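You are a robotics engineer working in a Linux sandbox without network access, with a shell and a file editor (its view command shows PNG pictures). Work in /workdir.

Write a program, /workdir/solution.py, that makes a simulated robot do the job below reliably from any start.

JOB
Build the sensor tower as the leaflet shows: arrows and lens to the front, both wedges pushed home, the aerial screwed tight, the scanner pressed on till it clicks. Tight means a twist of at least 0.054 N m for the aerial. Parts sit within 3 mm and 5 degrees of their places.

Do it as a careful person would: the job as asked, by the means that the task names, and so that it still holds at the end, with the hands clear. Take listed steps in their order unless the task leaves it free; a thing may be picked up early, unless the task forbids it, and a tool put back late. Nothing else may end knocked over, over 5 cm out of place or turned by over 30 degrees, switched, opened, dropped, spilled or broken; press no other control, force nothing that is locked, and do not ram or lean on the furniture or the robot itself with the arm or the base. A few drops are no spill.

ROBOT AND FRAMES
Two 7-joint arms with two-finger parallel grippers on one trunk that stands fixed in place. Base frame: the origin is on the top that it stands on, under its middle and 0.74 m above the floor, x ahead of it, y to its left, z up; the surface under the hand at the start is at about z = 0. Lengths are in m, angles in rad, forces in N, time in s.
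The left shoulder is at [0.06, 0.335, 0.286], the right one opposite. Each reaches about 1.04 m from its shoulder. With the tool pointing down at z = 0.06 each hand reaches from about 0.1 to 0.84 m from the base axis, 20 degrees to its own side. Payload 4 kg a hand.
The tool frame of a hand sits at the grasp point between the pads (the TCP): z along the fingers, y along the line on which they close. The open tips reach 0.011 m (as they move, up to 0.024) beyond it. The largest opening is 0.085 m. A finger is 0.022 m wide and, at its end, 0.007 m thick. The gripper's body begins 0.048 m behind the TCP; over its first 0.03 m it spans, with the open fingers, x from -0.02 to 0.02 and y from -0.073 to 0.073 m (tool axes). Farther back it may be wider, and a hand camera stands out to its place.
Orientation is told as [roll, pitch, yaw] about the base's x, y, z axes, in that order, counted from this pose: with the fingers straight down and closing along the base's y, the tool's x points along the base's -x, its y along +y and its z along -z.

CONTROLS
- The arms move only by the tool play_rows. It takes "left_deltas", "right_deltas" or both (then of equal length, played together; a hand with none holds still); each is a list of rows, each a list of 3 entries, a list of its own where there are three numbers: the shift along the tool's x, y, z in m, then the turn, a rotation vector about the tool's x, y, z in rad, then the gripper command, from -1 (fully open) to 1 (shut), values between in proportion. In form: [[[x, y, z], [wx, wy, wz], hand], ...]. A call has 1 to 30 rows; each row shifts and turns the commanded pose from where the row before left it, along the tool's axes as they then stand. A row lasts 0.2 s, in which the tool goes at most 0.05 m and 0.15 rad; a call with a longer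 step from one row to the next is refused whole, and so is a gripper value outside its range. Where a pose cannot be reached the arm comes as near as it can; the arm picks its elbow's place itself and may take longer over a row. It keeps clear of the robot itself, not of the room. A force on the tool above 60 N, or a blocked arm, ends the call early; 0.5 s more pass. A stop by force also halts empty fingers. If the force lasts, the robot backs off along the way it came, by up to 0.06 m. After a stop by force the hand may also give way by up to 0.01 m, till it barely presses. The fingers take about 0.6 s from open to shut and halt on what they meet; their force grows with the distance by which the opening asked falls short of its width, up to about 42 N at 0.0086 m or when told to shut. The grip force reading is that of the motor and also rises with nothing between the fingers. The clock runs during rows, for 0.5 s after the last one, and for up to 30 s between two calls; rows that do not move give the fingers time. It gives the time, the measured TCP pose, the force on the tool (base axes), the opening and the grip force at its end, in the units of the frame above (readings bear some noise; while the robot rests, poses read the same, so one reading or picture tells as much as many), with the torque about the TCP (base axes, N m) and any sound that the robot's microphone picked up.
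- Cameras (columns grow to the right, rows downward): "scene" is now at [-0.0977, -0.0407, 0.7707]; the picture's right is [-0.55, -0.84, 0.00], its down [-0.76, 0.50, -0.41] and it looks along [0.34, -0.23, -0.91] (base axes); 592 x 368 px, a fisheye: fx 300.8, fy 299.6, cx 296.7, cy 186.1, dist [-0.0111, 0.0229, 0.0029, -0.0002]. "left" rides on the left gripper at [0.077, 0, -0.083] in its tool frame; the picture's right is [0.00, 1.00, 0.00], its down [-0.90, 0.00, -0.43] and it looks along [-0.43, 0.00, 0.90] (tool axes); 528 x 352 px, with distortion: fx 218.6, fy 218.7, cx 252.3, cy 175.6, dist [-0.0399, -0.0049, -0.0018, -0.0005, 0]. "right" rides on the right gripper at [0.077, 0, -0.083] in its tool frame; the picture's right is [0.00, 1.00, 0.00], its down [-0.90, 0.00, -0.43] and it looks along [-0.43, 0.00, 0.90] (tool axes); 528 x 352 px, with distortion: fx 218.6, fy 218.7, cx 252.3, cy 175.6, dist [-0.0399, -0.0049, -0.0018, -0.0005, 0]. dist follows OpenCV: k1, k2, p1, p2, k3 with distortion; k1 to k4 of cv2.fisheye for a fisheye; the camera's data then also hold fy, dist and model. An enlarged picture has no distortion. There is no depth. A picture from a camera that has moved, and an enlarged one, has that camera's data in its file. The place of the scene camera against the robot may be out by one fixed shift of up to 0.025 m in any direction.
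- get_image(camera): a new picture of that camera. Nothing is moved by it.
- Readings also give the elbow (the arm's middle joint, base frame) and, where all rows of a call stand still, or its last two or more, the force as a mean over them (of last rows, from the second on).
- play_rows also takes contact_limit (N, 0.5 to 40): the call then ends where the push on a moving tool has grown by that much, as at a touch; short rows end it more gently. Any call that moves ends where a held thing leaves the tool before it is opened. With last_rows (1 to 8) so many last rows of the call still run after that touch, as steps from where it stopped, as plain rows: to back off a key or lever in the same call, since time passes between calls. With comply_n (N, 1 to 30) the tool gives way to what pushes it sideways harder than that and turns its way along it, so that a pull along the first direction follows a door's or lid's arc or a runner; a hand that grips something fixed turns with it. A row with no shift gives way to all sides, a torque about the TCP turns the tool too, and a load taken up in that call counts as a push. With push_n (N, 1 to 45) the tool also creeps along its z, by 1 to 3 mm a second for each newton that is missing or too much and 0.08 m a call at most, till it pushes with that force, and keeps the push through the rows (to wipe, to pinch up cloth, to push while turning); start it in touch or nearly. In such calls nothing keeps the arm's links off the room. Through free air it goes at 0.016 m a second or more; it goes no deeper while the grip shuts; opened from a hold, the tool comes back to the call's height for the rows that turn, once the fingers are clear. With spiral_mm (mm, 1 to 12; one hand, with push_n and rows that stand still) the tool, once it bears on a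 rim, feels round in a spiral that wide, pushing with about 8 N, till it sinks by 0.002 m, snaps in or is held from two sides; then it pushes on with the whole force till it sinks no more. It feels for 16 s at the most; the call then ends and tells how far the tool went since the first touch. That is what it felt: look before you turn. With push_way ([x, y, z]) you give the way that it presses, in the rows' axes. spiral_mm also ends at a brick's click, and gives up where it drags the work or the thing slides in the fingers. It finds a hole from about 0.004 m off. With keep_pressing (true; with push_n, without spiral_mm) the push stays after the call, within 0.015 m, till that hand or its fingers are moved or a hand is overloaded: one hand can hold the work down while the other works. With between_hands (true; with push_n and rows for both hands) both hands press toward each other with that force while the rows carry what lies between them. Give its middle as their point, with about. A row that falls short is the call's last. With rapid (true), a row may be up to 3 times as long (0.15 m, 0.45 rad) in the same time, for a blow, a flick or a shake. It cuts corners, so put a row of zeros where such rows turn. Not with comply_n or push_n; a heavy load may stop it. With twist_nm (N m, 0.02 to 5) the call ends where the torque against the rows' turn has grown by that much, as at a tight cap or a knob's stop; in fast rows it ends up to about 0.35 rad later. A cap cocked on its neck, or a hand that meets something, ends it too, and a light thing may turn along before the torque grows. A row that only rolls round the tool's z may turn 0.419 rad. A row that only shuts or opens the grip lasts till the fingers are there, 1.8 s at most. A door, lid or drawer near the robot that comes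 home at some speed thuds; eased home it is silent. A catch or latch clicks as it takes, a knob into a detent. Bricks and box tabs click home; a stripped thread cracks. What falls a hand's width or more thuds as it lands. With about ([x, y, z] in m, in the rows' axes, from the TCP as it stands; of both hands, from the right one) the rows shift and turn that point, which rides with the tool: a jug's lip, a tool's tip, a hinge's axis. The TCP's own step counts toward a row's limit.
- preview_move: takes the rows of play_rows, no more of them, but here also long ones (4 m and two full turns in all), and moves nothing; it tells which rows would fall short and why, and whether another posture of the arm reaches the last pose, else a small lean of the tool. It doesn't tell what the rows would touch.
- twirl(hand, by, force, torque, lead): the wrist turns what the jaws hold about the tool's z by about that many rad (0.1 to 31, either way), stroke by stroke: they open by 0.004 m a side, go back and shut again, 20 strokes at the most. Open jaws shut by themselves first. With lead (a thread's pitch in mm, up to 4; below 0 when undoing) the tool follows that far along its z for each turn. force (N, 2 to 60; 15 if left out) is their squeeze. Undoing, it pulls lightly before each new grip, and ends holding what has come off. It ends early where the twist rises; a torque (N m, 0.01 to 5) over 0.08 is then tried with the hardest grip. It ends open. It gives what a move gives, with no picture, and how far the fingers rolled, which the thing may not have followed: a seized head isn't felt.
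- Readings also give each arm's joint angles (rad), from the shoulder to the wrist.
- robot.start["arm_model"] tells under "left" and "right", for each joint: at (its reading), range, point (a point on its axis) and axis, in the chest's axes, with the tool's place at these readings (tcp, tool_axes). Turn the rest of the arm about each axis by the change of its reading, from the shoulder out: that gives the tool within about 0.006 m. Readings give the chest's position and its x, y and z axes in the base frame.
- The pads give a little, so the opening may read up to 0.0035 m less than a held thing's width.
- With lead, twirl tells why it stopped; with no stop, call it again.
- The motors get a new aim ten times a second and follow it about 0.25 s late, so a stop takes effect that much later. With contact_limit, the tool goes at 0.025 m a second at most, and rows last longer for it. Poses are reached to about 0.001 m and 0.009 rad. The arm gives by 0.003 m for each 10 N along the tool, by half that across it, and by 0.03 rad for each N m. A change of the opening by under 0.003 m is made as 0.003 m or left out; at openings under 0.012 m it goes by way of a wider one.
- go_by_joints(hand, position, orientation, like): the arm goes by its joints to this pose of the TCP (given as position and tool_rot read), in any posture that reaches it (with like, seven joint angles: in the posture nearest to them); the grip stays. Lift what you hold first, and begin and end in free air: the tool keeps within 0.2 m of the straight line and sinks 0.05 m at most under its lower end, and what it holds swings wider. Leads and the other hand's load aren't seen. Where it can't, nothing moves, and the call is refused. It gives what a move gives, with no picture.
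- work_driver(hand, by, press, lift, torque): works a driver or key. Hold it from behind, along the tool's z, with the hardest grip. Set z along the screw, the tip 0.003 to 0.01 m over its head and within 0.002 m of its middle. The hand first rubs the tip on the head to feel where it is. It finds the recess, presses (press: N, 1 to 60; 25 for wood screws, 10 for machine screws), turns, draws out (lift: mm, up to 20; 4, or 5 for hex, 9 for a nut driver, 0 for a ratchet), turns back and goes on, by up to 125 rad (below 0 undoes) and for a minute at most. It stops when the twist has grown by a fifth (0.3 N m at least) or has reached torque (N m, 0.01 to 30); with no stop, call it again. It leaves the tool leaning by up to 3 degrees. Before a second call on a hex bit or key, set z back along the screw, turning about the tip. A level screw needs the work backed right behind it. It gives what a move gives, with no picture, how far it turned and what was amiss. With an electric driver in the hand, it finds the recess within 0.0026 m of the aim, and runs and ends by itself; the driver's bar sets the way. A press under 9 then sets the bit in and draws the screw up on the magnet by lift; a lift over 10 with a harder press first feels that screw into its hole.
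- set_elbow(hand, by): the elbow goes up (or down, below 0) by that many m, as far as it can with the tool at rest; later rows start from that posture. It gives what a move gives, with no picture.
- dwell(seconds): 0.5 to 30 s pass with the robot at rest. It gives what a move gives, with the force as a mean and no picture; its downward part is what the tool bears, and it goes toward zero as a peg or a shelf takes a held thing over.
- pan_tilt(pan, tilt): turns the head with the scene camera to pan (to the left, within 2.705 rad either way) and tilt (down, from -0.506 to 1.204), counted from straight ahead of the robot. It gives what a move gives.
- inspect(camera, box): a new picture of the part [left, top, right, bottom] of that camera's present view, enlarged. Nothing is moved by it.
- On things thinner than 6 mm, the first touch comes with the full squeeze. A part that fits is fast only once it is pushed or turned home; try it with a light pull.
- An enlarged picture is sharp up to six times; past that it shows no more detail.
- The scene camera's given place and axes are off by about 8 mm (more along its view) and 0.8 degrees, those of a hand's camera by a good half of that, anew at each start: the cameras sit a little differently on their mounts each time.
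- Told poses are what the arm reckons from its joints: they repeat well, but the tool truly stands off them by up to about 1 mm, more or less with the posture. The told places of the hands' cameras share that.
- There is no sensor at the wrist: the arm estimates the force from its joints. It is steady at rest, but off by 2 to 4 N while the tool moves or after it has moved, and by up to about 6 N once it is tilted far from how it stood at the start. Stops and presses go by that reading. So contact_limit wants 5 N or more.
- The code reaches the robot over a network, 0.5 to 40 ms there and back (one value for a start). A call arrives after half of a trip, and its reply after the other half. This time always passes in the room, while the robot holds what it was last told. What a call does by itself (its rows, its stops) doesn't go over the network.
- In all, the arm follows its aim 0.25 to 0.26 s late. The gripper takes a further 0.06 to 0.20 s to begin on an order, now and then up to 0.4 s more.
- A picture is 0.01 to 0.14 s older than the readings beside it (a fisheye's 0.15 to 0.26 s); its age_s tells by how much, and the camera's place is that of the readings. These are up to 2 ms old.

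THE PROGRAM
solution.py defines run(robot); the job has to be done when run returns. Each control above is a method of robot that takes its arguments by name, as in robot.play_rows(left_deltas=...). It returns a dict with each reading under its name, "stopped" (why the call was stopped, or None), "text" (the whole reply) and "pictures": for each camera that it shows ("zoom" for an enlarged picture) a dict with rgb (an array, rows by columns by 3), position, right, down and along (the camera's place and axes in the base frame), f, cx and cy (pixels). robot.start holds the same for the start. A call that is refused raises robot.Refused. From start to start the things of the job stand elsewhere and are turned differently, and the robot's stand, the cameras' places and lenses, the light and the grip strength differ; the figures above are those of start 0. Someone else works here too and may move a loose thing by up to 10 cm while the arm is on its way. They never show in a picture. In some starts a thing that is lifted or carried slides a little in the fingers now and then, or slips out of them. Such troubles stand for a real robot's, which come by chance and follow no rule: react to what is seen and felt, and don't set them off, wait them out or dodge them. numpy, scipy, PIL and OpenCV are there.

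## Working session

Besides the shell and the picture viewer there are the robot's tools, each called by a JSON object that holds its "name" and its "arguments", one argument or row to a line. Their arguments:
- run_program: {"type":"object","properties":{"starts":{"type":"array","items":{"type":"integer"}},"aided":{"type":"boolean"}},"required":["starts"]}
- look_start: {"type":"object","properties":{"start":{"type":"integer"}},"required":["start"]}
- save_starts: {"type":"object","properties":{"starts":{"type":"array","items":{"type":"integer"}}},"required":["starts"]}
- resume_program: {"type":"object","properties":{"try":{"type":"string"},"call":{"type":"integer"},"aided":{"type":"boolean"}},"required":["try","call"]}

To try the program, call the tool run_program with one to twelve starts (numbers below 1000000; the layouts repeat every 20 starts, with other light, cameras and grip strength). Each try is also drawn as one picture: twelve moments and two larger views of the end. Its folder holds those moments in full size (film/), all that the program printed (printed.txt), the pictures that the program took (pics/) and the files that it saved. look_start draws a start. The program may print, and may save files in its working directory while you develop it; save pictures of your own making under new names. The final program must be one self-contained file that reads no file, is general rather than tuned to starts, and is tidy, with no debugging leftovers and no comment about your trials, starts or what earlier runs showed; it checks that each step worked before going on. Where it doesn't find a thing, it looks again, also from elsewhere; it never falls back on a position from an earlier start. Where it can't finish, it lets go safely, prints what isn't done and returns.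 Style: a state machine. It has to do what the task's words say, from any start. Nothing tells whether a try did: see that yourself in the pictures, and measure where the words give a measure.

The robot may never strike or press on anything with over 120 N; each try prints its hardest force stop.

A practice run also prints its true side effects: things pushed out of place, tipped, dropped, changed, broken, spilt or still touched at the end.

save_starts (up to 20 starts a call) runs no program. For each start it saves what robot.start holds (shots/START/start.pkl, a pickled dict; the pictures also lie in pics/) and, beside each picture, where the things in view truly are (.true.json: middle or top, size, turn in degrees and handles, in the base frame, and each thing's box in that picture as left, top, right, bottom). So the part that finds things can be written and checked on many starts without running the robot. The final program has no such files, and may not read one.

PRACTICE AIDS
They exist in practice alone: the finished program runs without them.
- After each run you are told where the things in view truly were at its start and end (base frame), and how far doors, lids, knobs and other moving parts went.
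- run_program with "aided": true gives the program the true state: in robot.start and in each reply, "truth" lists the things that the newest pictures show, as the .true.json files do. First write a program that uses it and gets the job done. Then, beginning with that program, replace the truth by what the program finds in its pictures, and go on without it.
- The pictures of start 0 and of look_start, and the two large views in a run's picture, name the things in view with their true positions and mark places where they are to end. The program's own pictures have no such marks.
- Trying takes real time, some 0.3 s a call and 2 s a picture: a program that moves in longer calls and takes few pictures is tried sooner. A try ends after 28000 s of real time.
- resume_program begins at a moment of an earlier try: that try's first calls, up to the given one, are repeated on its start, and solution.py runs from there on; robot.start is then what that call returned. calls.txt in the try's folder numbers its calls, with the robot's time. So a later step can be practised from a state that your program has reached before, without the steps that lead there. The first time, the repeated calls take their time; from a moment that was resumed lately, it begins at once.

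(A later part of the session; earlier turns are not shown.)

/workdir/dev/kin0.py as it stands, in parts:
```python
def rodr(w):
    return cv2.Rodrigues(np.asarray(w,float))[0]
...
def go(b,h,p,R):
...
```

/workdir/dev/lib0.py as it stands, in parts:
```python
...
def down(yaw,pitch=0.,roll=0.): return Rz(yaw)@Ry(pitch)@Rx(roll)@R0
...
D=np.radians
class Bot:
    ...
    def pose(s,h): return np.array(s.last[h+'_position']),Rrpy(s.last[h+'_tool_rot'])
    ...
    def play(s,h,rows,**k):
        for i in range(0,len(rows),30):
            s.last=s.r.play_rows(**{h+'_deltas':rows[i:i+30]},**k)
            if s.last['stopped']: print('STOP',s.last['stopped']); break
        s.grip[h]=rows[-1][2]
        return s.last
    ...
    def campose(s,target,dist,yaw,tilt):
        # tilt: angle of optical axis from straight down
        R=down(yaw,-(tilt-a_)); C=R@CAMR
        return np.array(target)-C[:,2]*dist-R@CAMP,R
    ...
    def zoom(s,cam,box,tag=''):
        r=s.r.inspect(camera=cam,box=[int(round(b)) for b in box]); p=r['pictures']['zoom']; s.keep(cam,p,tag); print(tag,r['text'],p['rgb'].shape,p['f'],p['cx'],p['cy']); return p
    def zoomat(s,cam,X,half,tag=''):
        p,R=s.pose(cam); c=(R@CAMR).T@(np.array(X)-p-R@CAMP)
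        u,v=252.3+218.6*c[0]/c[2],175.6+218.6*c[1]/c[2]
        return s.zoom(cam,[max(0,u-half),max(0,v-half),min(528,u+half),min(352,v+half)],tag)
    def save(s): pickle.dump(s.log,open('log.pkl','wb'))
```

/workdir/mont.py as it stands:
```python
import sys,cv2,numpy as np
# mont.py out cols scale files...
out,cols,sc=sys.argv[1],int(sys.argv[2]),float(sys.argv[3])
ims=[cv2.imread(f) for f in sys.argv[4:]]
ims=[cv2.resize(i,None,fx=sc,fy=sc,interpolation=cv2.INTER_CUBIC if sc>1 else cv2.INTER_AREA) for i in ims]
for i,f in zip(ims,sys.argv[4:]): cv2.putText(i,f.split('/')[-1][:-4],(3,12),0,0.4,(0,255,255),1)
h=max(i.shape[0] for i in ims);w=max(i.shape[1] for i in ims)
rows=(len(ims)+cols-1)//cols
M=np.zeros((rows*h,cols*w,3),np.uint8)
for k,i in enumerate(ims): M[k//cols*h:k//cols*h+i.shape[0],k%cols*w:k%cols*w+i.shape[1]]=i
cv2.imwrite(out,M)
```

View /workdir/m.png

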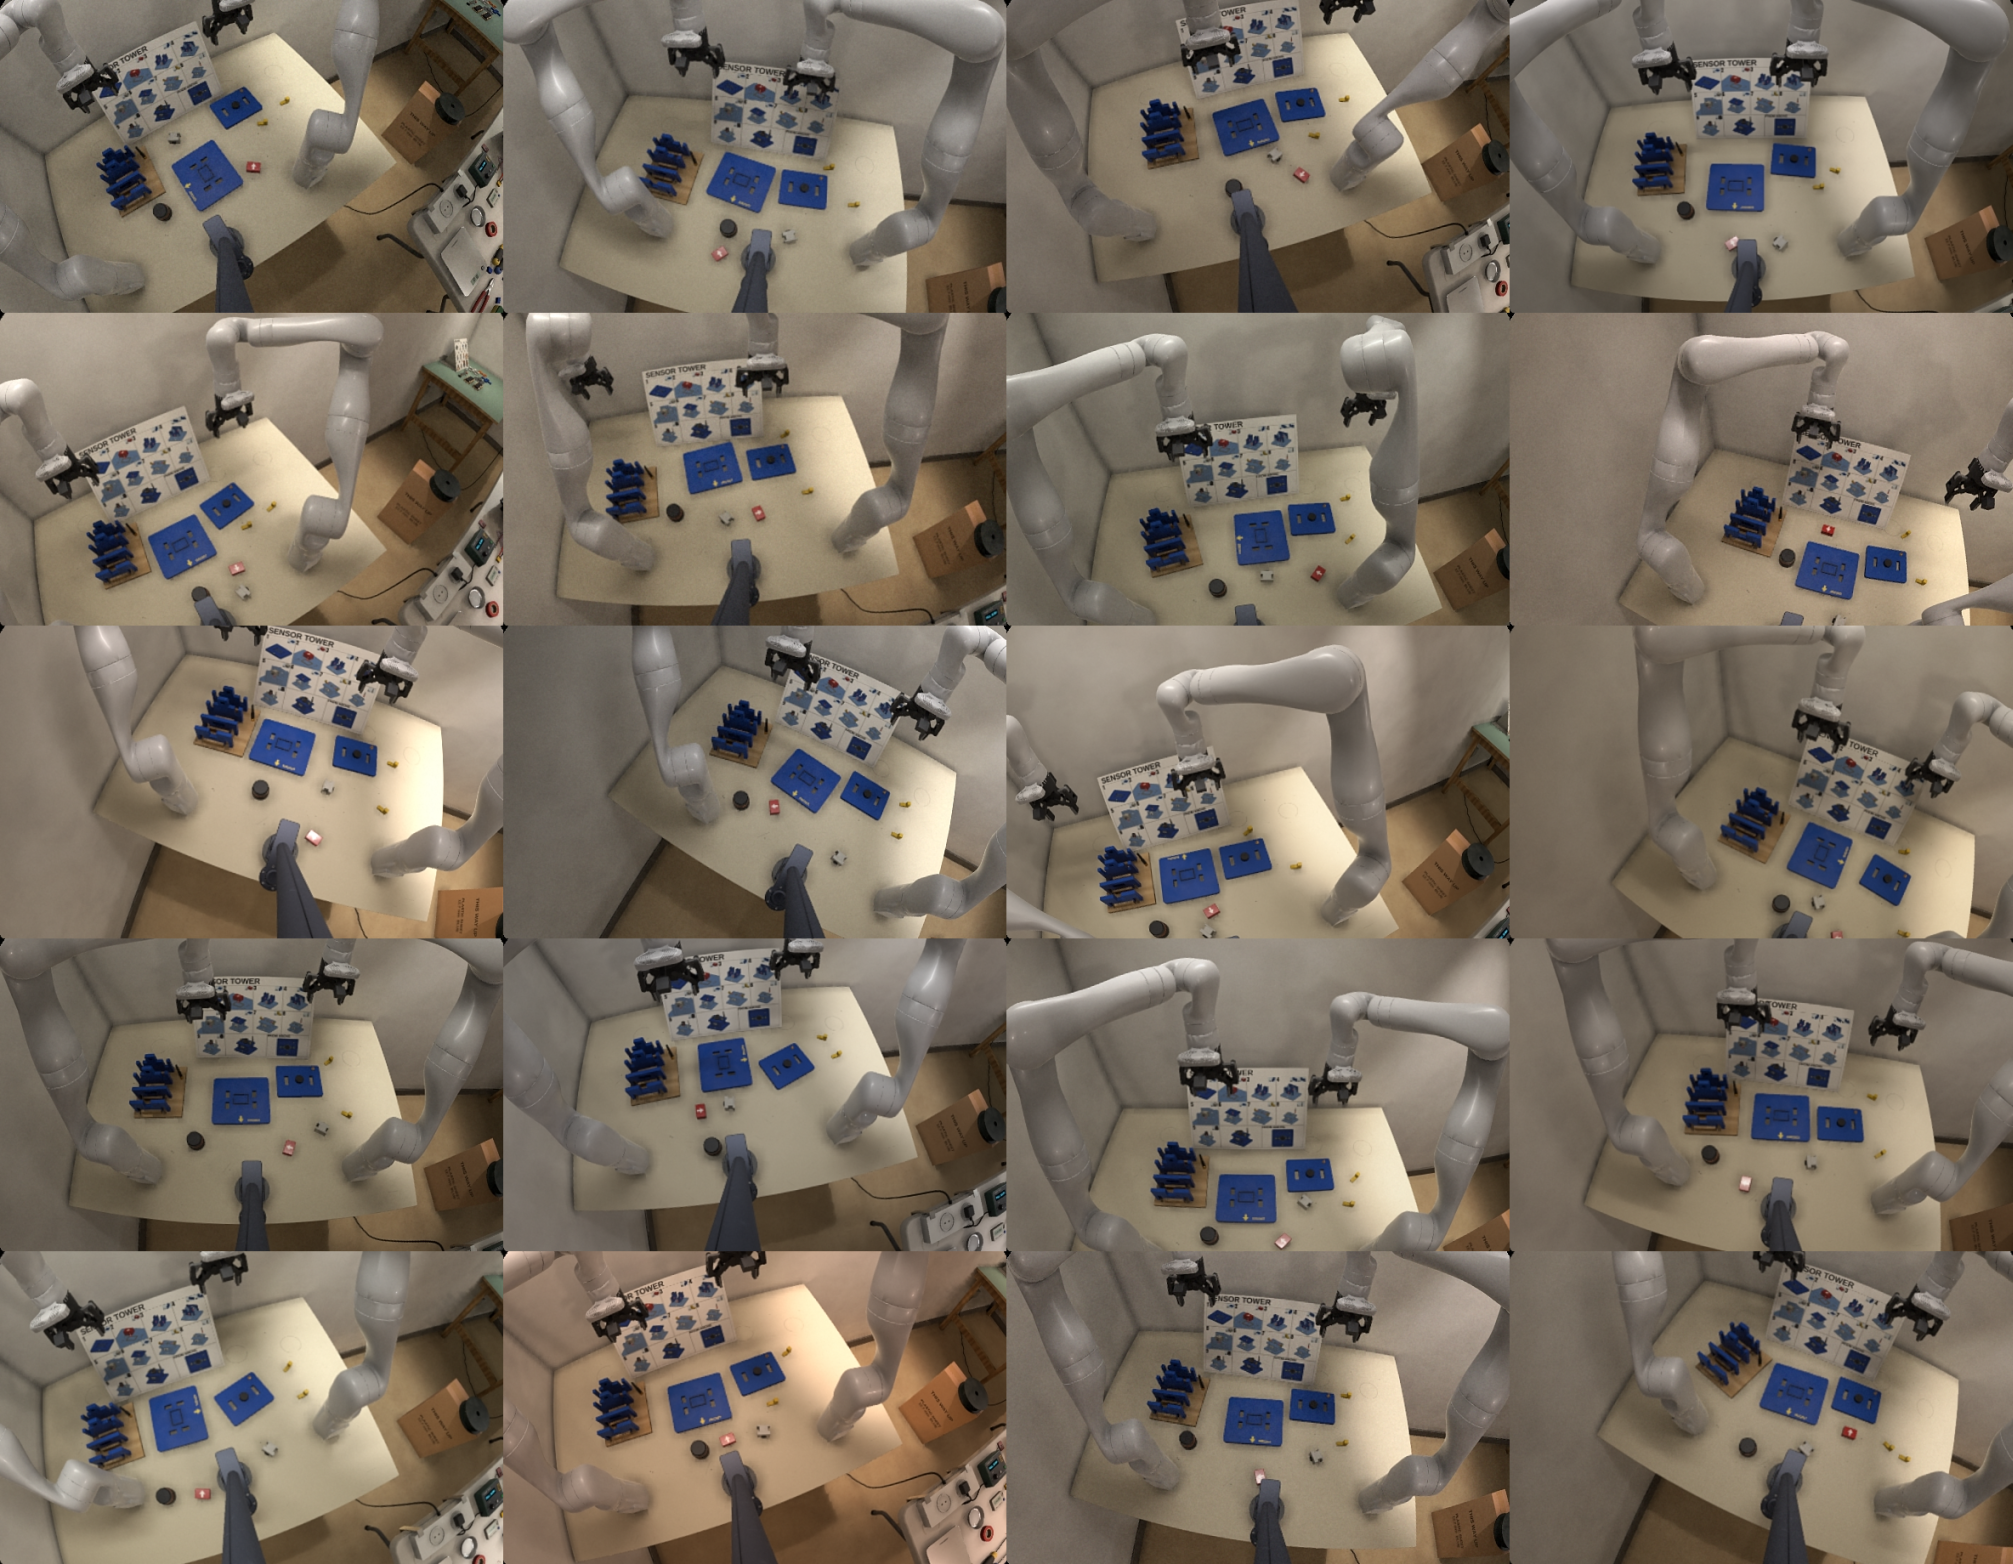

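```bash
cd /workdir && cat > dev/e5.py <<'E'
def run(robot):
    b=Bot(robot)
    b.last=robot.pan_tilt(pan=0,tilt=1.204)
    b.zoom('scene',[100,0,490,368],'wide')
    b.zoom('scene',[150,70,350,270],'left')
    b.zoom('scene',[270,70,470,270],'right')
    b.zoom('scene',[225,150,375,300],'near')
    b.save()
E
cat dev/lib0.py dev/kin0.py dev/e5.py | sed 's/print(tag,r\[.text.\].*p\[.cy.\]); //' > solution.py
```

```text
(no output)
```

{"name": "run_program", "arguments": {
  "starts": [0,2,3,16],
  "aided": true
}}

```text
start 0: the program ran to its end; ended at 1 s after 5 calls; force stops 0; side effects: none; picture: runs/008_start0/film.png
truly, at the start (base frame, m): tower base middle [0.229, -0.056, 0.011], turned -177.0 degrees; gyro module middle [0.167, -0.197, 0.011], turned 52.0 degrees; tabbed side wall middle [0.375, 0.195, 0.07], turned -90.0 degrees; tabbed side wall middle [0.425, 0.195, 0.07], turned -90.0 degrees; notched front panel middle [0.275, 0.195, 0.047], turned -90.0 degrees; windowed rear panel middle [0.325, 0.195, 0.047], turned -90.0 degrees; camera middle [0.406, -0.02, 0.015], turned -122.0 degrees; roof plate middle [0.405, -0.272, 0.012], turned -88.0 degrees; wedge middle [0.294, -0.314, 0.013], turned -118.0 degrees; wedge middle [0.328, -0.436, 0.013], turned -97.0 degrees; laser scanner middle [0.189, 0.128, 0.024], turned -82.0 degrees; aerial middle [0.4, 0.103, 0.055], turned -90.0 degrees; leaflet middle [0.584, -0.055, 0.133], turned -90.0 degrees; panel holder middle [0.35, 0.18, 0.017], turned -90.0 degrees
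truly, at the end (base frame, m): tower base middle [0.229, -0.056, 0.011], turned -177.0 degrees; gyro module middle [0.167, -0.197, 0.011], turned 52.0 degrees; tabbed side wall middle [0.375, 0.195, 0.07], turned -90.0 degrees; tabbed side wall middle [0.425, 0.195, 0.07], turned -90.0 degrees; notched front panel middle [0.275, 0.195, 0.047], turned -90.0 degrees; windowed rear panel middle [0.325, 0.195, 0.047], turned -90.0 degrees; camera middle [0.406, -0.02, 0.015], turned -122.0 degrees; roof plate middle [0.405, -0.272, 0.012], turned -88.0 degrees; wedge middle [0.294, -0.314, 0.013], turned -118.0 degrees; wedge middle [0.328, -0.436, 0.013], turned -97.0 degrees; laser scanner middle [0.189, 0.128, 0.024], turned -82.0 degrees; aerial middle [0.4, 0.103, 0.055], turned -90.0 degrees; leaflet middle [0.584, -0.055, 0.133], turned -90.0 degrees; panel holder middle [0.35, 0.18, 0.017], turned -90.0 degrees

start 2: the program ran to its end; ended at 1 s after 5 calls; force stops 0; side effects: none; picture: runs/008_start2/film.png
truly, at the start (base frame, m): tower base middle [0.31, -0.067, 0.011], turned -86.0 degrees; gyro module middle [0.097, -0.195, 0.011], turned -145.0 degrees; tabbed side wall middle [0.367, 0.205, 0.07], turned -93.0 degrees; tabbed side wall middle [0.417, 0.202, 0.07], turned -93.0 degrees; notched front panel middle [0.267, 0.209, 0.047], turned -93.0 degrees; windowed rear panel middle [0.317, 0.207, 0.047], turned -93.0 degrees; camera middle [0.179, -0.134, 0.015], turned -66.0 degrees; roof plate middle [0.35, -0.278, 0.012], turned -95.0 degrees; wedge middle [0.219, -0.282, 0.013], turned -124.0 degrees; wedge middle [0.333, -0.449, 0.013], turned -100.0 degrees; laser scanner middle [0.106, 0.017, 0.024],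 turned -103.0 degrees; aerial middle [0.387, 0.112, 0.055], turned -93.0 degrees; leaflet middle [0.572, -0.132, 0.133], turned -88.0 degrees; panel holder middle [0.341, 0.191, 0.017], turned -93.0 degrees
truly, at the end (base frame, m): tower base middle [0.31, -0.067, 0.011], turned -86.0 degrees; gyro module middle [0.097, -0.195, 0.011], turned -145.0 degrees; tabbed side wall middle [0.367, 0.205, 0.07], turned -93.0 degrees; tabbed side wall middle [0.417, 0.202, 0.07], turned -93.0 degrees; notched front panel middle [0.267, 0.209, 0.047], turned -93.0 degrees; windowed rear panel middle [0.317, 0.207, 0.047], turned -93.0 degrees; camera middle [0.179, -0.134, 0.015], turned -66.0 degrees; roof plate middle [0.35, -0.278, 0.012], turned -95.0 degrees; wedge middle [0.219, -0.282, 0.013], turned -124.0 degrees; wedge middle [0.333, -0.449, 0.013], turned -100.0 degrees; laser scanner middle [0.106, 0.017, 0.024], turned -103.0 degrees; aerial middle [0.387, 0.112, 0.055], turned -93.0 degrees; leaflet middle [0.572, -0.132, 0.133], turned -88.0 degrees; panel holder middle [0.341, 0.191, 0.017], turned -93.0 degrees

start 3: the program ran to its end; ended at 1 s after 5 calls; force stops 0; side effects: none; picture: runs/008_start3/film.png
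truly, at the start (base frame, m): tower base middle [0.276, 0.034, 0.011], turned -94.0 degrees; gyro module middle [0.081, 0.046, 0.011], turned 120.0 degrees; tabbed side wall middle [0.379, 0.325, 0.07], turned -87.0 degrees; tabbed side wall middle [0.429, 0.327, 0.07], turned -87.0 degrees; notched front panel middle [0.28, 0.32, 0.047], turned -87.0 degrees; windowed rear panel middle [0.33, 0.322, 0.047], turned -87.0 degrees; camera middle [0.079, -0.098, 0.015], turned 135.0 degrees; roof plate middle [0.371, -0.173, 0.012], turned -99.0 degrees; wedge middle [0.322, -0.317, 0.013], turned -118.0 degrees; wedge middle [0.261, -0.246, 0.013], turned -95.0 degrees; laser scanner middle [0.191, 0.2, 0.024], turned -101.0 degrees; aerial middle [0.409, 0.234, 0.055], turned -87.0 degrees; leaflet middle [0.572, -0.026, 0.133], turned -92.0 degrees; panel holder middle [0.355, 0.309, 0.017], turned -87.0 degrees
truly, at the end (base frame, m): tower base middle [0.276, 0.034, 0.011], turned -94.0 degrees; gyro module middle [0.081, 0.046, 0.011], turned 120.0 degrees; tabbed side wall middle [0.379, 0.325, 0.07], turned -87.0 degrees; tabbed side wall middle [0.429, 0.327, 0.07], turned -87.0 degrees; notched front panel middle [0.28, 0.32, 0.047], turned -87.0 degrees; windowed rear panel middle [0.33, 0.322, 0.047], turned -87.0 degrees; camera middle [0.079, -0.098, 0.015], turned 135.0 degrees; roof plate middle [0.371, -0.173, 0.012], turned -99.0 degrees; wedge middle [0.322, -0.317, 0.013], turned -118.0 degrees; wedge middle [0.261, -0.246, 0.013], turned -95.0 degrees; laser scanner middle [0.191, 0.2, 0.024], turned -101.0 degrees; aerial middle [0.409, 0.234, 0.055], turned -87.0 degrees; leaflet middle [0.572, -0.026, 0.133], turned -92.0 degrees; panel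 holder middle [0.355, 0.309, 0.017], turned -87.0 degrees

start 16: the program ran to its end; ended at 1 s after 5 calls; force stops 0; side effects: none; picture: runs/008_start16/film.png
truly, at the start (base frame, m): tower base middle [0.243, 0.114, 0.011], turned -3.0 degrees; gyro module middle [-0.012, 0.105, 0.011], turned 70.0 degrees; tabbed side wall middle [0.28, 0.361, 0.07], turned -89.0 degrees; tabbed side wall middle [0.33, 0.362, 0.07], turned -89.0 degrees; notched front panel middle [0.18, 0.359, 0.047], turned -89.0 degrees; windowed rear panel middle [0.23, 0.36, 0.047], turned -89.0 degrees; camera middle [0.047, -0.126, 0.015], turned -145.0 degrees; roof plate middle [0.234, -0.112, 0.012], turned -73.0 degrees; wedge middle [0.179, -0.297, 0.013], turned -82.0 degrees; wedge middle [0.291, -0.291, 0.013], turned -60.0 degrees; laser scanner middle [0.014, 0.216, 0.024], turned -67.0 degrees; aerial middle [0.307, 0.269, 0.055], turned -89.0 degrees; leaflet middle [0.474, 0.116, 0.133], turned -91.0 degrees; panel holder middle [0.255, 0.345, 0.017], turned -89.0 degrees
truly, at the end (base frame, m): tower base middle [0.243, 0.114, 0.011], turned -3.0 degrees; gyro module middle [-0.012, 0.105, 0.011], turned 70.0 degrees; tabbed side wall middle [0.28, 0.361, 0.07], turned -89.0 degrees; tabbed side wall middle [0.33, 0.362, 0.07], turned -89.0 degrees; notched front panel middle [0.18, 0.359, 0.047], turned -89.0 degrees; windowed rear panel middle [0.23, 0.36, 0.047], turned -89.0 degrees; camera middle [0.047, -0.126, 0.015], turned -145.0 degrees; roof plate middle [0.234, -0.112, 0.012], turned -73.0 degrees; wedge middle [0.179, -0.297, 0.013], turned -82.0 degrees; wedge middle [0.291, -0.291, 0.013], turned -60.0 degrees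; laser scanner middle [0.014, 0.216, 0.024], turned -67.0 degrees; aerial middle [0.307, 0.269, 0.055], turned -89.0 degrees; leaflet middle [0.474, 0.116, 0.133], turned -91.0 degrees; panel holder middle [0.255, 0.345, 0.017], turned -89.0 degrees
```

```bash
cd /workdir; ls -l --time-style=full-iso runs/*/printed.txt
```

```text
-rw-r--r-- 1 agent agent  4310 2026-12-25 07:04:52.441889470 +0000 runs/003_start1/printed.txt
-rw-r--r-- 1 agent agent  6669 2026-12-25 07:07:29.329896088 +0000 runs/004_start1/printed.txt
-rw-r--r-- 1 agent agent 10443 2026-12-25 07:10:22.909048303 +0000 runs/005_start1/printed.txt
-rw-r--r-- 1 agent agent 13522 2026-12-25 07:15:57.818362338 +0000 runs/006_start0/printed.txt
-rw-r--r-- 1 agent agent 12403 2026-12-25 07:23:30.281936619 +0000 runs/007_start0/printed.txt
-rw-r--r-- 1 agent agent     0 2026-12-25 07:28:59.497622928 +0000 runs/008_start0/printed.txt
-rw-r--r-- 1 agent agent     0 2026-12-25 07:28:59.372528569 +0000 runs/008_start16/printed.txt
-rw-r--r-- 1 agent agent     0 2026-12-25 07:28:58.349950456 +0000 runs/008_start2/printed.txt
-rw-r--r-- 1 agent agent     0 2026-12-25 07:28:59.401950501 +0000 runs/008_start3/printed.txt
```

```bash
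cd /workdir && cat > dev/e6.py <<'E'
def run(robot):
    b=Bot(robot); h='left'
    cmd={}
    def show(tag):
        p,R=b.pose(h)
        print(f"{tag:10s} t={b.last['t']:.1f} e",np.round((p-cmd['p'])*1e3,1),np.round(np.degrees(Rot.from_matrix(R@cmd['R'].T).as_rotvec()),2),'F',b.last[h+'_ft_force'],'q3',b.last[h+'_joint angles'][2])
    def step(d,w=(0,0,0),n=1,still=0,tag='',**k):
        rows=[]
        for i in range(n):
            rows.append([(cmd['R'].T@np.array(d)/n).tolist(),(cmd['R'].T@np.array(w)/n).tolist(),-1])
            cmd['p']=cmd['p']+np.array(d)/n; cmd['R']=rodr(np.array(w)/n)@cmd['R']
        b.play(h,rows+[[[0,0,0],[0,0,0],-1]]*still,**k); show(tag)
    def jump(p,R):
        go(b,h,p,R); cmd['p']=np.array(p); cmd['R']=R; show('go')
    jump([0.3,0.0,0.28],down(D(90)))
    for i in range(2): b.last=robot.dwell(seconds=0.5); show('dwell')
    step([0,0,0],tag='zero')
    for i in range(3): step([0,0,-0.05],n=3,tag='down50')
    b.last=robot.dwell(seconds=0.5); show('dwell')
    b.last=robot.dwell(seconds=2); show('dwell2')
    for i in range(4): step([0.0005,0,0],still=2,tag='x+.5')
    for i in range(4): step([-0.0005,0,0],still=2,tag='x-.5')
    for i in range(3): step([0,0.0005,0],still=2,tag='y+.5')
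    for i in range(3): step([0,0,0],[0.003,0,0],still=2,tag='rx')
    for i in range(3): step([0,0,0],[0,0,0.003],still=2,tag='rz')
    step([0,0,-0.02],n=4,contact_limit=10,tag='guard')
    step([0,0,-0.02],n=4,contact_limit=10,tag='guard')
    step([0,0,0.15],n=4,tag='up')
    jump([0.3,0.0,0.2],down(D(90)))
    jump([0.3,0.0,0.18],down(D(90)))
    jump([0.301,0.0,0.18],down(D(90)))
    step([0,0,0.1],n=3,tag='up')
    step([0,0,0],[0,0,1.5],n=11,tag='turn')
    step([0.0,0.2,0],n=5,tag='side')
    step([0.0,-0.2,0],n=5,tag='side')
    def view(h,X,d,yaw,tilt,half,tag):
        p,R=b.campose(X,d,D(yaw),D(tilt))
        if go(b,h,p,R): b.zoomat(h,X,half,tag)
    view(h,[0.0,0.0,0.03],0.33,180,50,120,'column')
    view(h,[0.0,0.0,0.03],0.33,250,50,120,'column')
    view(h,[0.58,0.1,0.13],0.42,270,70,170,'leaflet')
    view(h,[0.3,0.6,0.0],0.5,60,30,170,'wall')
    b.save()
E
cat dev/lib0.py dev/kin0.py dev/e6.py | sed 's/print(tag,r\[.text.\].*p\[.cy.\]); //' > solution.py
```

```text
(no output)
```

{"name": "run_program", "arguments": {
  "starts": [0],
  "aided": true
}}

```text
start 0: the program crashed; ended at 59 s after 42 calls; force stops 0; side effects: none; picture: runs/009_start0/film.png
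truly, at the start (base frame, m): tower base middle [0.229, -0.056, 0.011], turned -177.0 degrees; gyro module middle [0.167, -0.197, 0.011], turned 52.0 degrees; tabbed side wall middle [0.375, 0.195, 0.07], turned -90.0 degrees; tabbed side wall middle [0.425, 0.195, 0.07], turned -90.0 degrees; notched front panel middle [0.275, 0.195, 0.047], turned -90.0 degrees; windowed rear panel middle [0.325, 0.195, 0.047], turned -90.0 degrees; camera middle [0.406, -0.02, 0.015], turned -122.0 degrees; roof plate middle [0.405, -0.272, 0.012], turned -88.0 degrees; wedge middle [0.294, -0.314, 0.013], turned -118.0 degrees; wedge middle [0.328, -0.436, 0.013], turned -97.0 degrees; laser scanner middle [0.189, 0.128, 0.024], turned -82.0 degrees; aerial middle [0.4, 0.103, 0.055], turned -90.0 degrees; leaflet middle [0.584, -0.055, 0.133], turned -90.0 degrees; panel holder middle [0.35, 0.18, 0.017], turned -90.0 degrees
truly, at the end (base frame, m): tower base middle [0.229, -0.056, 0.011], turned -177.0 degrees; gyro module middle [0.167, -0.197, 0.011], turned 52.0 degrees; tabbed side wall middle [0.375, 0.195, 0.07], turned -90.0 degrees; tabbed side wall middle [0.425, 0.195, 0.07], turned -90.0 degrees; notched front panel middle [0.275, 0.195, 0.047], turned -90.0 degrees; windowed rear panel middle [0.325, 0.195, 0.047], turned -90.0 degrees; camera middle [0.406, -0.02, 0.015], turned -122.0 degrees; roof plate middle [0.405, -0.272, 0.012], turned -88.0 degrees; wedge middle [0.294, -0.314, 0.013], turned -118.0 degrees; wedge middle [0.328, -0.436, 0.013], turned -97.0 degrees; laser scanner middle [0.189, 0.128, 0.024], turned -82.0 degrees; aerial middle [0.4, 0.103, 0.055], turned -90.0 degrees; leaflet middle [0.584, -0.055, 0.133], turned -90.0 degrees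; panel holder middle [0.35, 0.18, 0.017], turned -90.0 degrees
.94  0.38  0.    1.83 -0.    0.93  0.63] F [-2.2, 0.8, 0.4] None
go         t=40.8 e [-0.2 -0.5  0. ] [0.   0.   0.01] F [-2.2, 0.8, 0.4] q3 -0.026
up         t=41.9 e [0.2 0.3 0.4] [-0.11 -0.    0.01] F [-1.8, 0.5, -1.5] q3 -0.042
turn       t=44.6 e [ 0.  -0.8 -0.1] [-0.17  0.01 -0.05] F [-1.1, -1.0, 0.1] q3 0.173
side       t=46.8 e [ 0.6 -0.6  0.6] [-0.17  0.01 -0.22] F [0.5, 0.8, -1.8] q3 0.302
side       t=49.1 e [0.5 0.7 0. ] [-0.11  0.01 -0.16] F [-1.7, 1.6, -0.2] q3 0.202
go left t=51.5 [ 0.148 -0.     0.199] err [ 0.1 -0.6  0.1] rot [-0.21 -0.11  0.  ] dq [-0.01 -0.   -0.01  0.    0.   -0.01 -0.  ] q [ 0.99  0.37  0.    1.89 -0.39  1.16 -0.78] F [-0.4, 0.4, -1.4] None
NO IK left [0.05071916 0.13934974 0.19856098] [ 2.57 -0.73  0.8   2.65  1.24  0.62  2.24]
go left t=55.4 [0.58  0.382 0.268] err [-13.5 -91.4  -0.7] rot [ 0.76 -0.52 -9.83] dq [ 0.16 -0.04 -0.02  0.08  0.02 -0.04  0.02] q [-0.48  0.75  0.    1.15 -0.67  1.64 -1.  ] F [-1.7, -3.4, -0.9] stopped (left hand): the arm was blocked (forearm on something outside); the commanded pose is now the measured one
go left t=58.5 [0.217 0.456 0.356] err [ 316.9 -147.3  -69.6] rot [  4.38  52.51 169.15] dq [ 0.3   0.93 -0.02 -0.65 -0.61  0.14 -3.29] q [-0.63 -0.33  0.    1.96  0.03  1.44  2.73] F [-0.2, 0.4, -1.5] stopped (left hand): the arm was blocked; the commanded pose is now the measured one
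Traceback (most recent call last):
  File "solution.py", line 140, in run
    view(h,[0.3,0.6,0.0],0.5,60,30,170,'wall')
    ~~~~^^^^^^^^^^^^^^^^^^^^^^^^^^^^^^^^^^^^^^
  File "solution.py", line 136, in view
    if go(b,h,p,R): b.zoomat(h,X,half,tag)
                    ~~~~~~~~^^^^^^^^^^^^^^
  File "solution.py", line 55, in zoomat
    return s.zoom(cam,[max(0,u-half),max(0,v-half),min(528,u+half),min(352,v+half)],tag)
           ~~~~~~^^^^^^^^^^^^^^^^^^^^^^^^^^^^^^^^^^^^^^^^^^^^^^^^^^^^^^^^^^^^^^^^^^^^^^^
  File "solution.py", line 51, in zoom
    r=s.r.inspect(camera=cam,box=[int(round(b)) for b in box]); p=r['pictures']['zoom']; s.keep(cam,p,tag); return p
Refused: -817 is not a number from 0 to 528
```

```bash
cd /workdir && head -38 runs/009_start0/printed.txt | cut -c1-120; python3 mont.py m.png 2 1.5 runs/009_start0/pics/*zoom.png runs/009_start0/film/*1[01]*; ls runs/009_start0/film
```

```text
go left t=5.7 [0.3  0.   0.28] err [ 0.   0.2 -0.1] rot [-0.11 -0.    0.01] dq [-0.04  0.   -0.06 -0.    0.02 -0.   -0.0
go         t=5.7 e [ 0.   0.2 -0.1] [-0.11 -0.    0.01] F [0.7, 1.2, -0.7] q3 -0.058
dwell      t=6.8 e [-0.1  0.2 -0.1] [-0.11 -0.    0.01] F [0.6, 1.0, -0.8] q3 -0.058
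dwell      t=7.8 e [-0.1  0.2 -0.1] [-0.11 -0.    0.01] F [0.6, 1.0, -0.8] q3 -0.058
zero       t=8.5 e [-0.1  0.2 -0.1] [-0.11 -0.    0.01] F [0.6, 1.2, -0.8] q3 -0.058
down50     t=9.6 e [ 0.3 -0.1 -0.5] [ 0.   0.  -0.1] F [-0.3, 0.5, -1.0] q3 -0.065
down50     t=10.7 e [-0.4  0.1 -0.3] [0.   0.   0.01] F [-0.2, -0.3, -0.7] q3 -0.037
down50     t=11.8 e [ 0.1 -0.  -0.7] [ 0.    0.11 -0.1 ] F [-0.9, 0.7, -0.1] q3 -0.04
dwell      t=12.8 e [ 0.3 -0.1 -0. ] [-0.11 -0.    0.01] F [-0.6, 0.4, -0.2] q3 -0.04
dwell2     t=15.3 e [ 0.3 -0.1 -0.1] [-0.11  0.   -0.1 ] F [-0.6, 0.5, -0.1] q3 -0.04
x+.5       t=16.4 e [-0.2 -0.1 -0.1] [-0.11 -0.    0.01] F [-0.7, 0.5, -0.1] q3 -0.04
x+.5       t=17.5 e [-0.2 -0.  -0.1] [ 0.   0.  -0.1] F [-0.4, 0.4, 0.0] q3 -0.04
x+.5       t=18.6 e [-0.7 -0.  -0.1] [-0.11  0.   -0.1 ] F [-0.4, 0.3, 0.1] q3 -0.04
x+.5       t=19.7 e [ 0.2  0.2 -0.1] [-0.11 -0.    0.01] F [-1.5, 0.9, 0.0] q3 -0.04
x-.5       t=20.8 e [ 0.7  0.1 -0. ] [-0.11 -0.    0.01] F [-1.6, 0.8, 0.0] q3 -0.04
x-.5       t=21.9 e [-0.2 -0.1 -0.2] [-0.11  0.   -0.1 ] F [-0.8, -2.2, -0.1] q3 -0.04
x-.5       t=23.0 e [ 0.3  0.  -0.2] [-0.11 -0.    0.01] F [-1.0, -2.2, -0.1] q3 -0.04
x-.5       t=24.1 e [ 0.1  0.5 -0.3] [-0.11  0.   -0.1 ] F [-1.1, 0.2, 0.8] q3 -0.04
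y+.5       t=25.3 e [ 0.1  0.  -0.4] [-0.11 -0.    0.01] F [-1.1, 0.2, 0.6] q3 -0.04
y+.5       t=26.4 e [ 0.1 -0.5 -0.4] [-0.11 -0.    0.01] F [-1.0, 0.2, 0.7] q3 -0.04
y+.5       t=27.5 e [ 0.7 -0.1 -0.2] [-0.11 -0.    0.01] F [-1.1, 1.4, -1.4] q3 -0.04
rx         t=28.6 e [ 0.6 -0.1 -0.3] [-0.29 -0.    0.01] F [-1.2, 1.4, -1.2] q3 -0.04
rx         t=29.7 e [ 0.6  0.  -0.3] [-0.46 -0.    0.01] F [-1.2, 1.4, -1.2] q3 -0.04
rx         t=30.8 e [-0.3  0.4 -0.4] [0.11 0.11 0.01] F [-1.6, -0.8, -0.2] q3 -0.037
rz         t=31.9 e [-0.3  0.3 -0.3] [ 0.11  0.11 -0.16] F [-1.5, -0.7, -0.4] q3 -0.037
rz         t=33.0 e [-0.3  0.3 -0.3] [0.06 0.11 0.13] F [-1.0, -0.1, -0.4] q3 -0.035
rz         t=34.1 e [-0.2  0.4 -0.3] [ 0.06  0.12 -0.04] F [-0.9, -0.1, -0.4] q3 -0.035
guard      t=35.4 e [-0.2  0.1 -0.5] [ 0.17  0.23 -0.04] F [-0.4, -1.9, -0.1] q3 -0.037
guard      t=36.7 e [ 0.1  0.5 -0.3] [ 0.17  0.23 -0.04] F [-1.5, 0.7, -2.1] q3 -0.037
up         t=38.0 e [-0.2  0.6  0.3] [-0.06 -0.   -0.1 ] F [-0.3, 1.2, -0.8] q3 -0.028
go left t=39.1 [0.3 0.  0.2] err [ 0.  -0.2  0. ] rot [ 0.11  0.11 -0.1 ] dq [ 0.01  0.    0.02 -0.   -0.01  0.    0.01]
go         t=39.1 e [ 0.  -0.2  0. ] [ 0.11  0.11 -0.1 ] F [0.1, 0.4, 0.6] q3 0.016
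go left t=40.0 [0.3  0.   0.18] err [ 0.3 -0.1  0. ] rot [-0.    0.11  0.01] dq [ 0.01  0.    0.01 -0.   -0.    0.    0.
go         t=40.0 e [ 0.3 -0.1  0. ] [-0.    0.11  0.01] F [-1.7, 2.8, 0.1] q3 0.012
go left t=40.8 [0.301 0.    0.18 ] err [-0.2 -0.5  0. ] rot [0.   0.   0.01] dq [-0.02  0.   -0.03 -0.    0.01  0.   -0.
go         t=40.8 e [-0.2 -0.5  0. ] [0.   0.   0.01] F [-2.2, 0.8, 0.4] q3 -0.026
up         t=41.9 e [0.2 0.3 0.4] [-0.11 -0.    0.01] F [-1.8, 0.5, -1.5] q3 -0.042
turn       t=44.6 e [ 0.  -0.8 -0.1] [-0.17  0.01 -0.05] F [-1.1, -1.0, 0.1] q3 0.173
00_0s.png
01_6s.png
02_12s.png
03_18s.png
04_23s.png
05_29s.png
06_29s.png
07_34s.png
08_40s.png
09_47s.png
10_55s.png
11_59s.png
```

View /workdir/m.png

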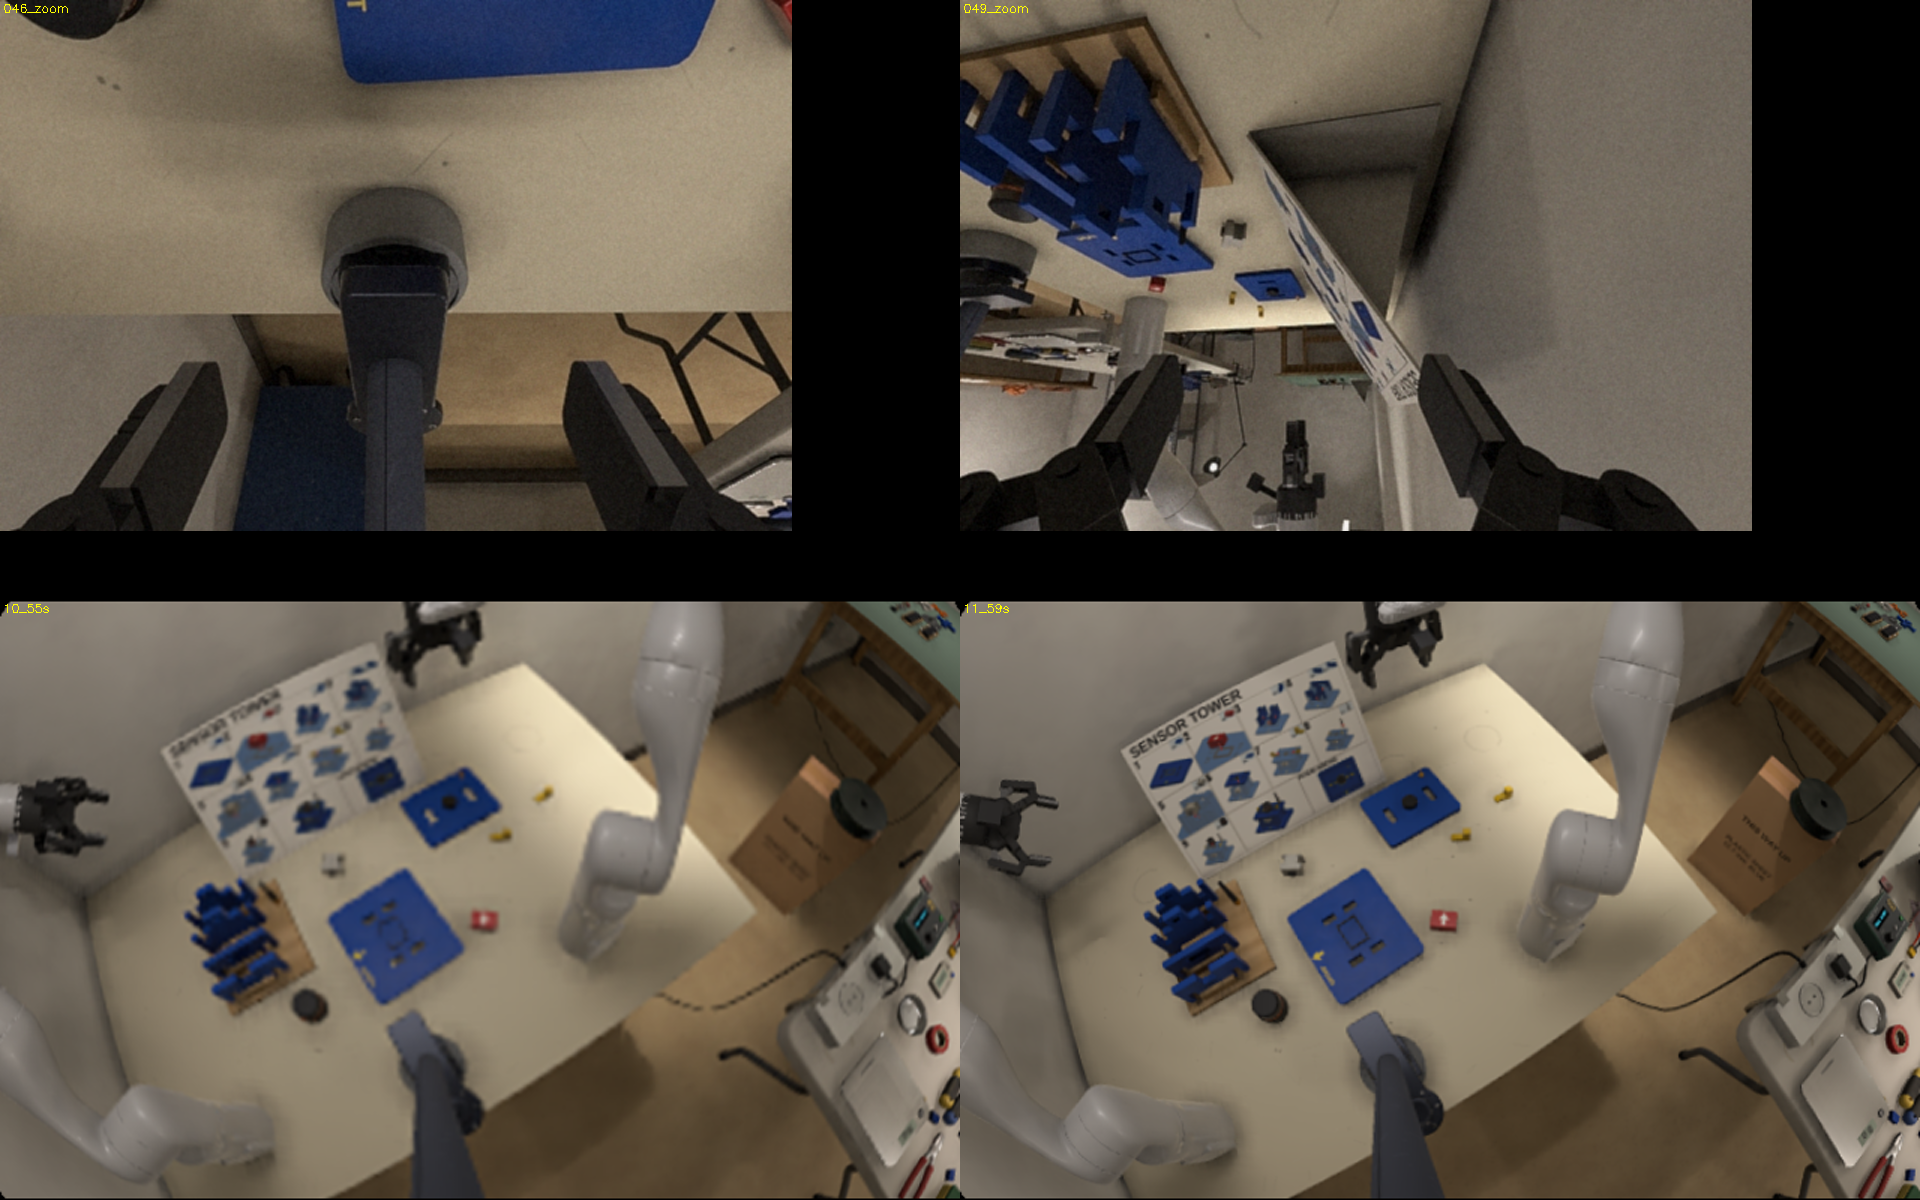

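```bash
cd /workdir && cat > t7.py <<'E'
import pickle,cv2,numpy as np
ims=[]
def proj(p,X):
    c=(X-p['position'])@np.array([p['right'],p['down'],p['along']]).T
    r=np.hypot(c[...,0],c[...,1]); th=np.arctan2(r,c[...,2]); k=p['dist']
    d=th*(1+k[0]*th**2+k[1]*th**4+k[2]*th**6+k[3]*th**8)/r
    return np.float32(p['cx']+p['f']*c[...,0]*d),np.float32(p['cy']+p['fy']*c[...,1]*d)
for s in (1,3,5,12,14,18):
    st=pickle.load(open(f'shots/{s}/start.pkl','rb')); p=st['pictures']['scene']
    x,y=np.mgrid[0.8:-0.25:-0.0025,0.75:-0.7:-0.0025]
    u,v=proj(p,np.dstack([x,y,0*x]))
    im=cv2.remap(p['rgb'][...,::-1].copy(),u,v,cv2.INTER_CUBIC)
    for yy in (0.55,0.6,0.65,-0.5,-0.55,-0.6):
        for r in range(0,420,40): cv2.circle(im,(int((0.75-yy)/0.0025),r),1,(0,0,255),-1)
    for xx in (0.65,0.7,0,-0.1,-0.15):
        for c in range(0,580,40): cv2.circle(im,(c,int((0.8-xx)/0.0025)),1,(0,255,0),-1)
    ims.append(im)
cv2.imwrite('m.png',np.vstack([np.hstack(ims[i:i+3]) for i in range(0,6,3)]))
E
python3 t7.py; python3 mont.py m2.png 4 0.8 runs/008_start2/pics/*zoom.png runs/008_start16/pics/*zoom.png
```

```text
(no output)
```

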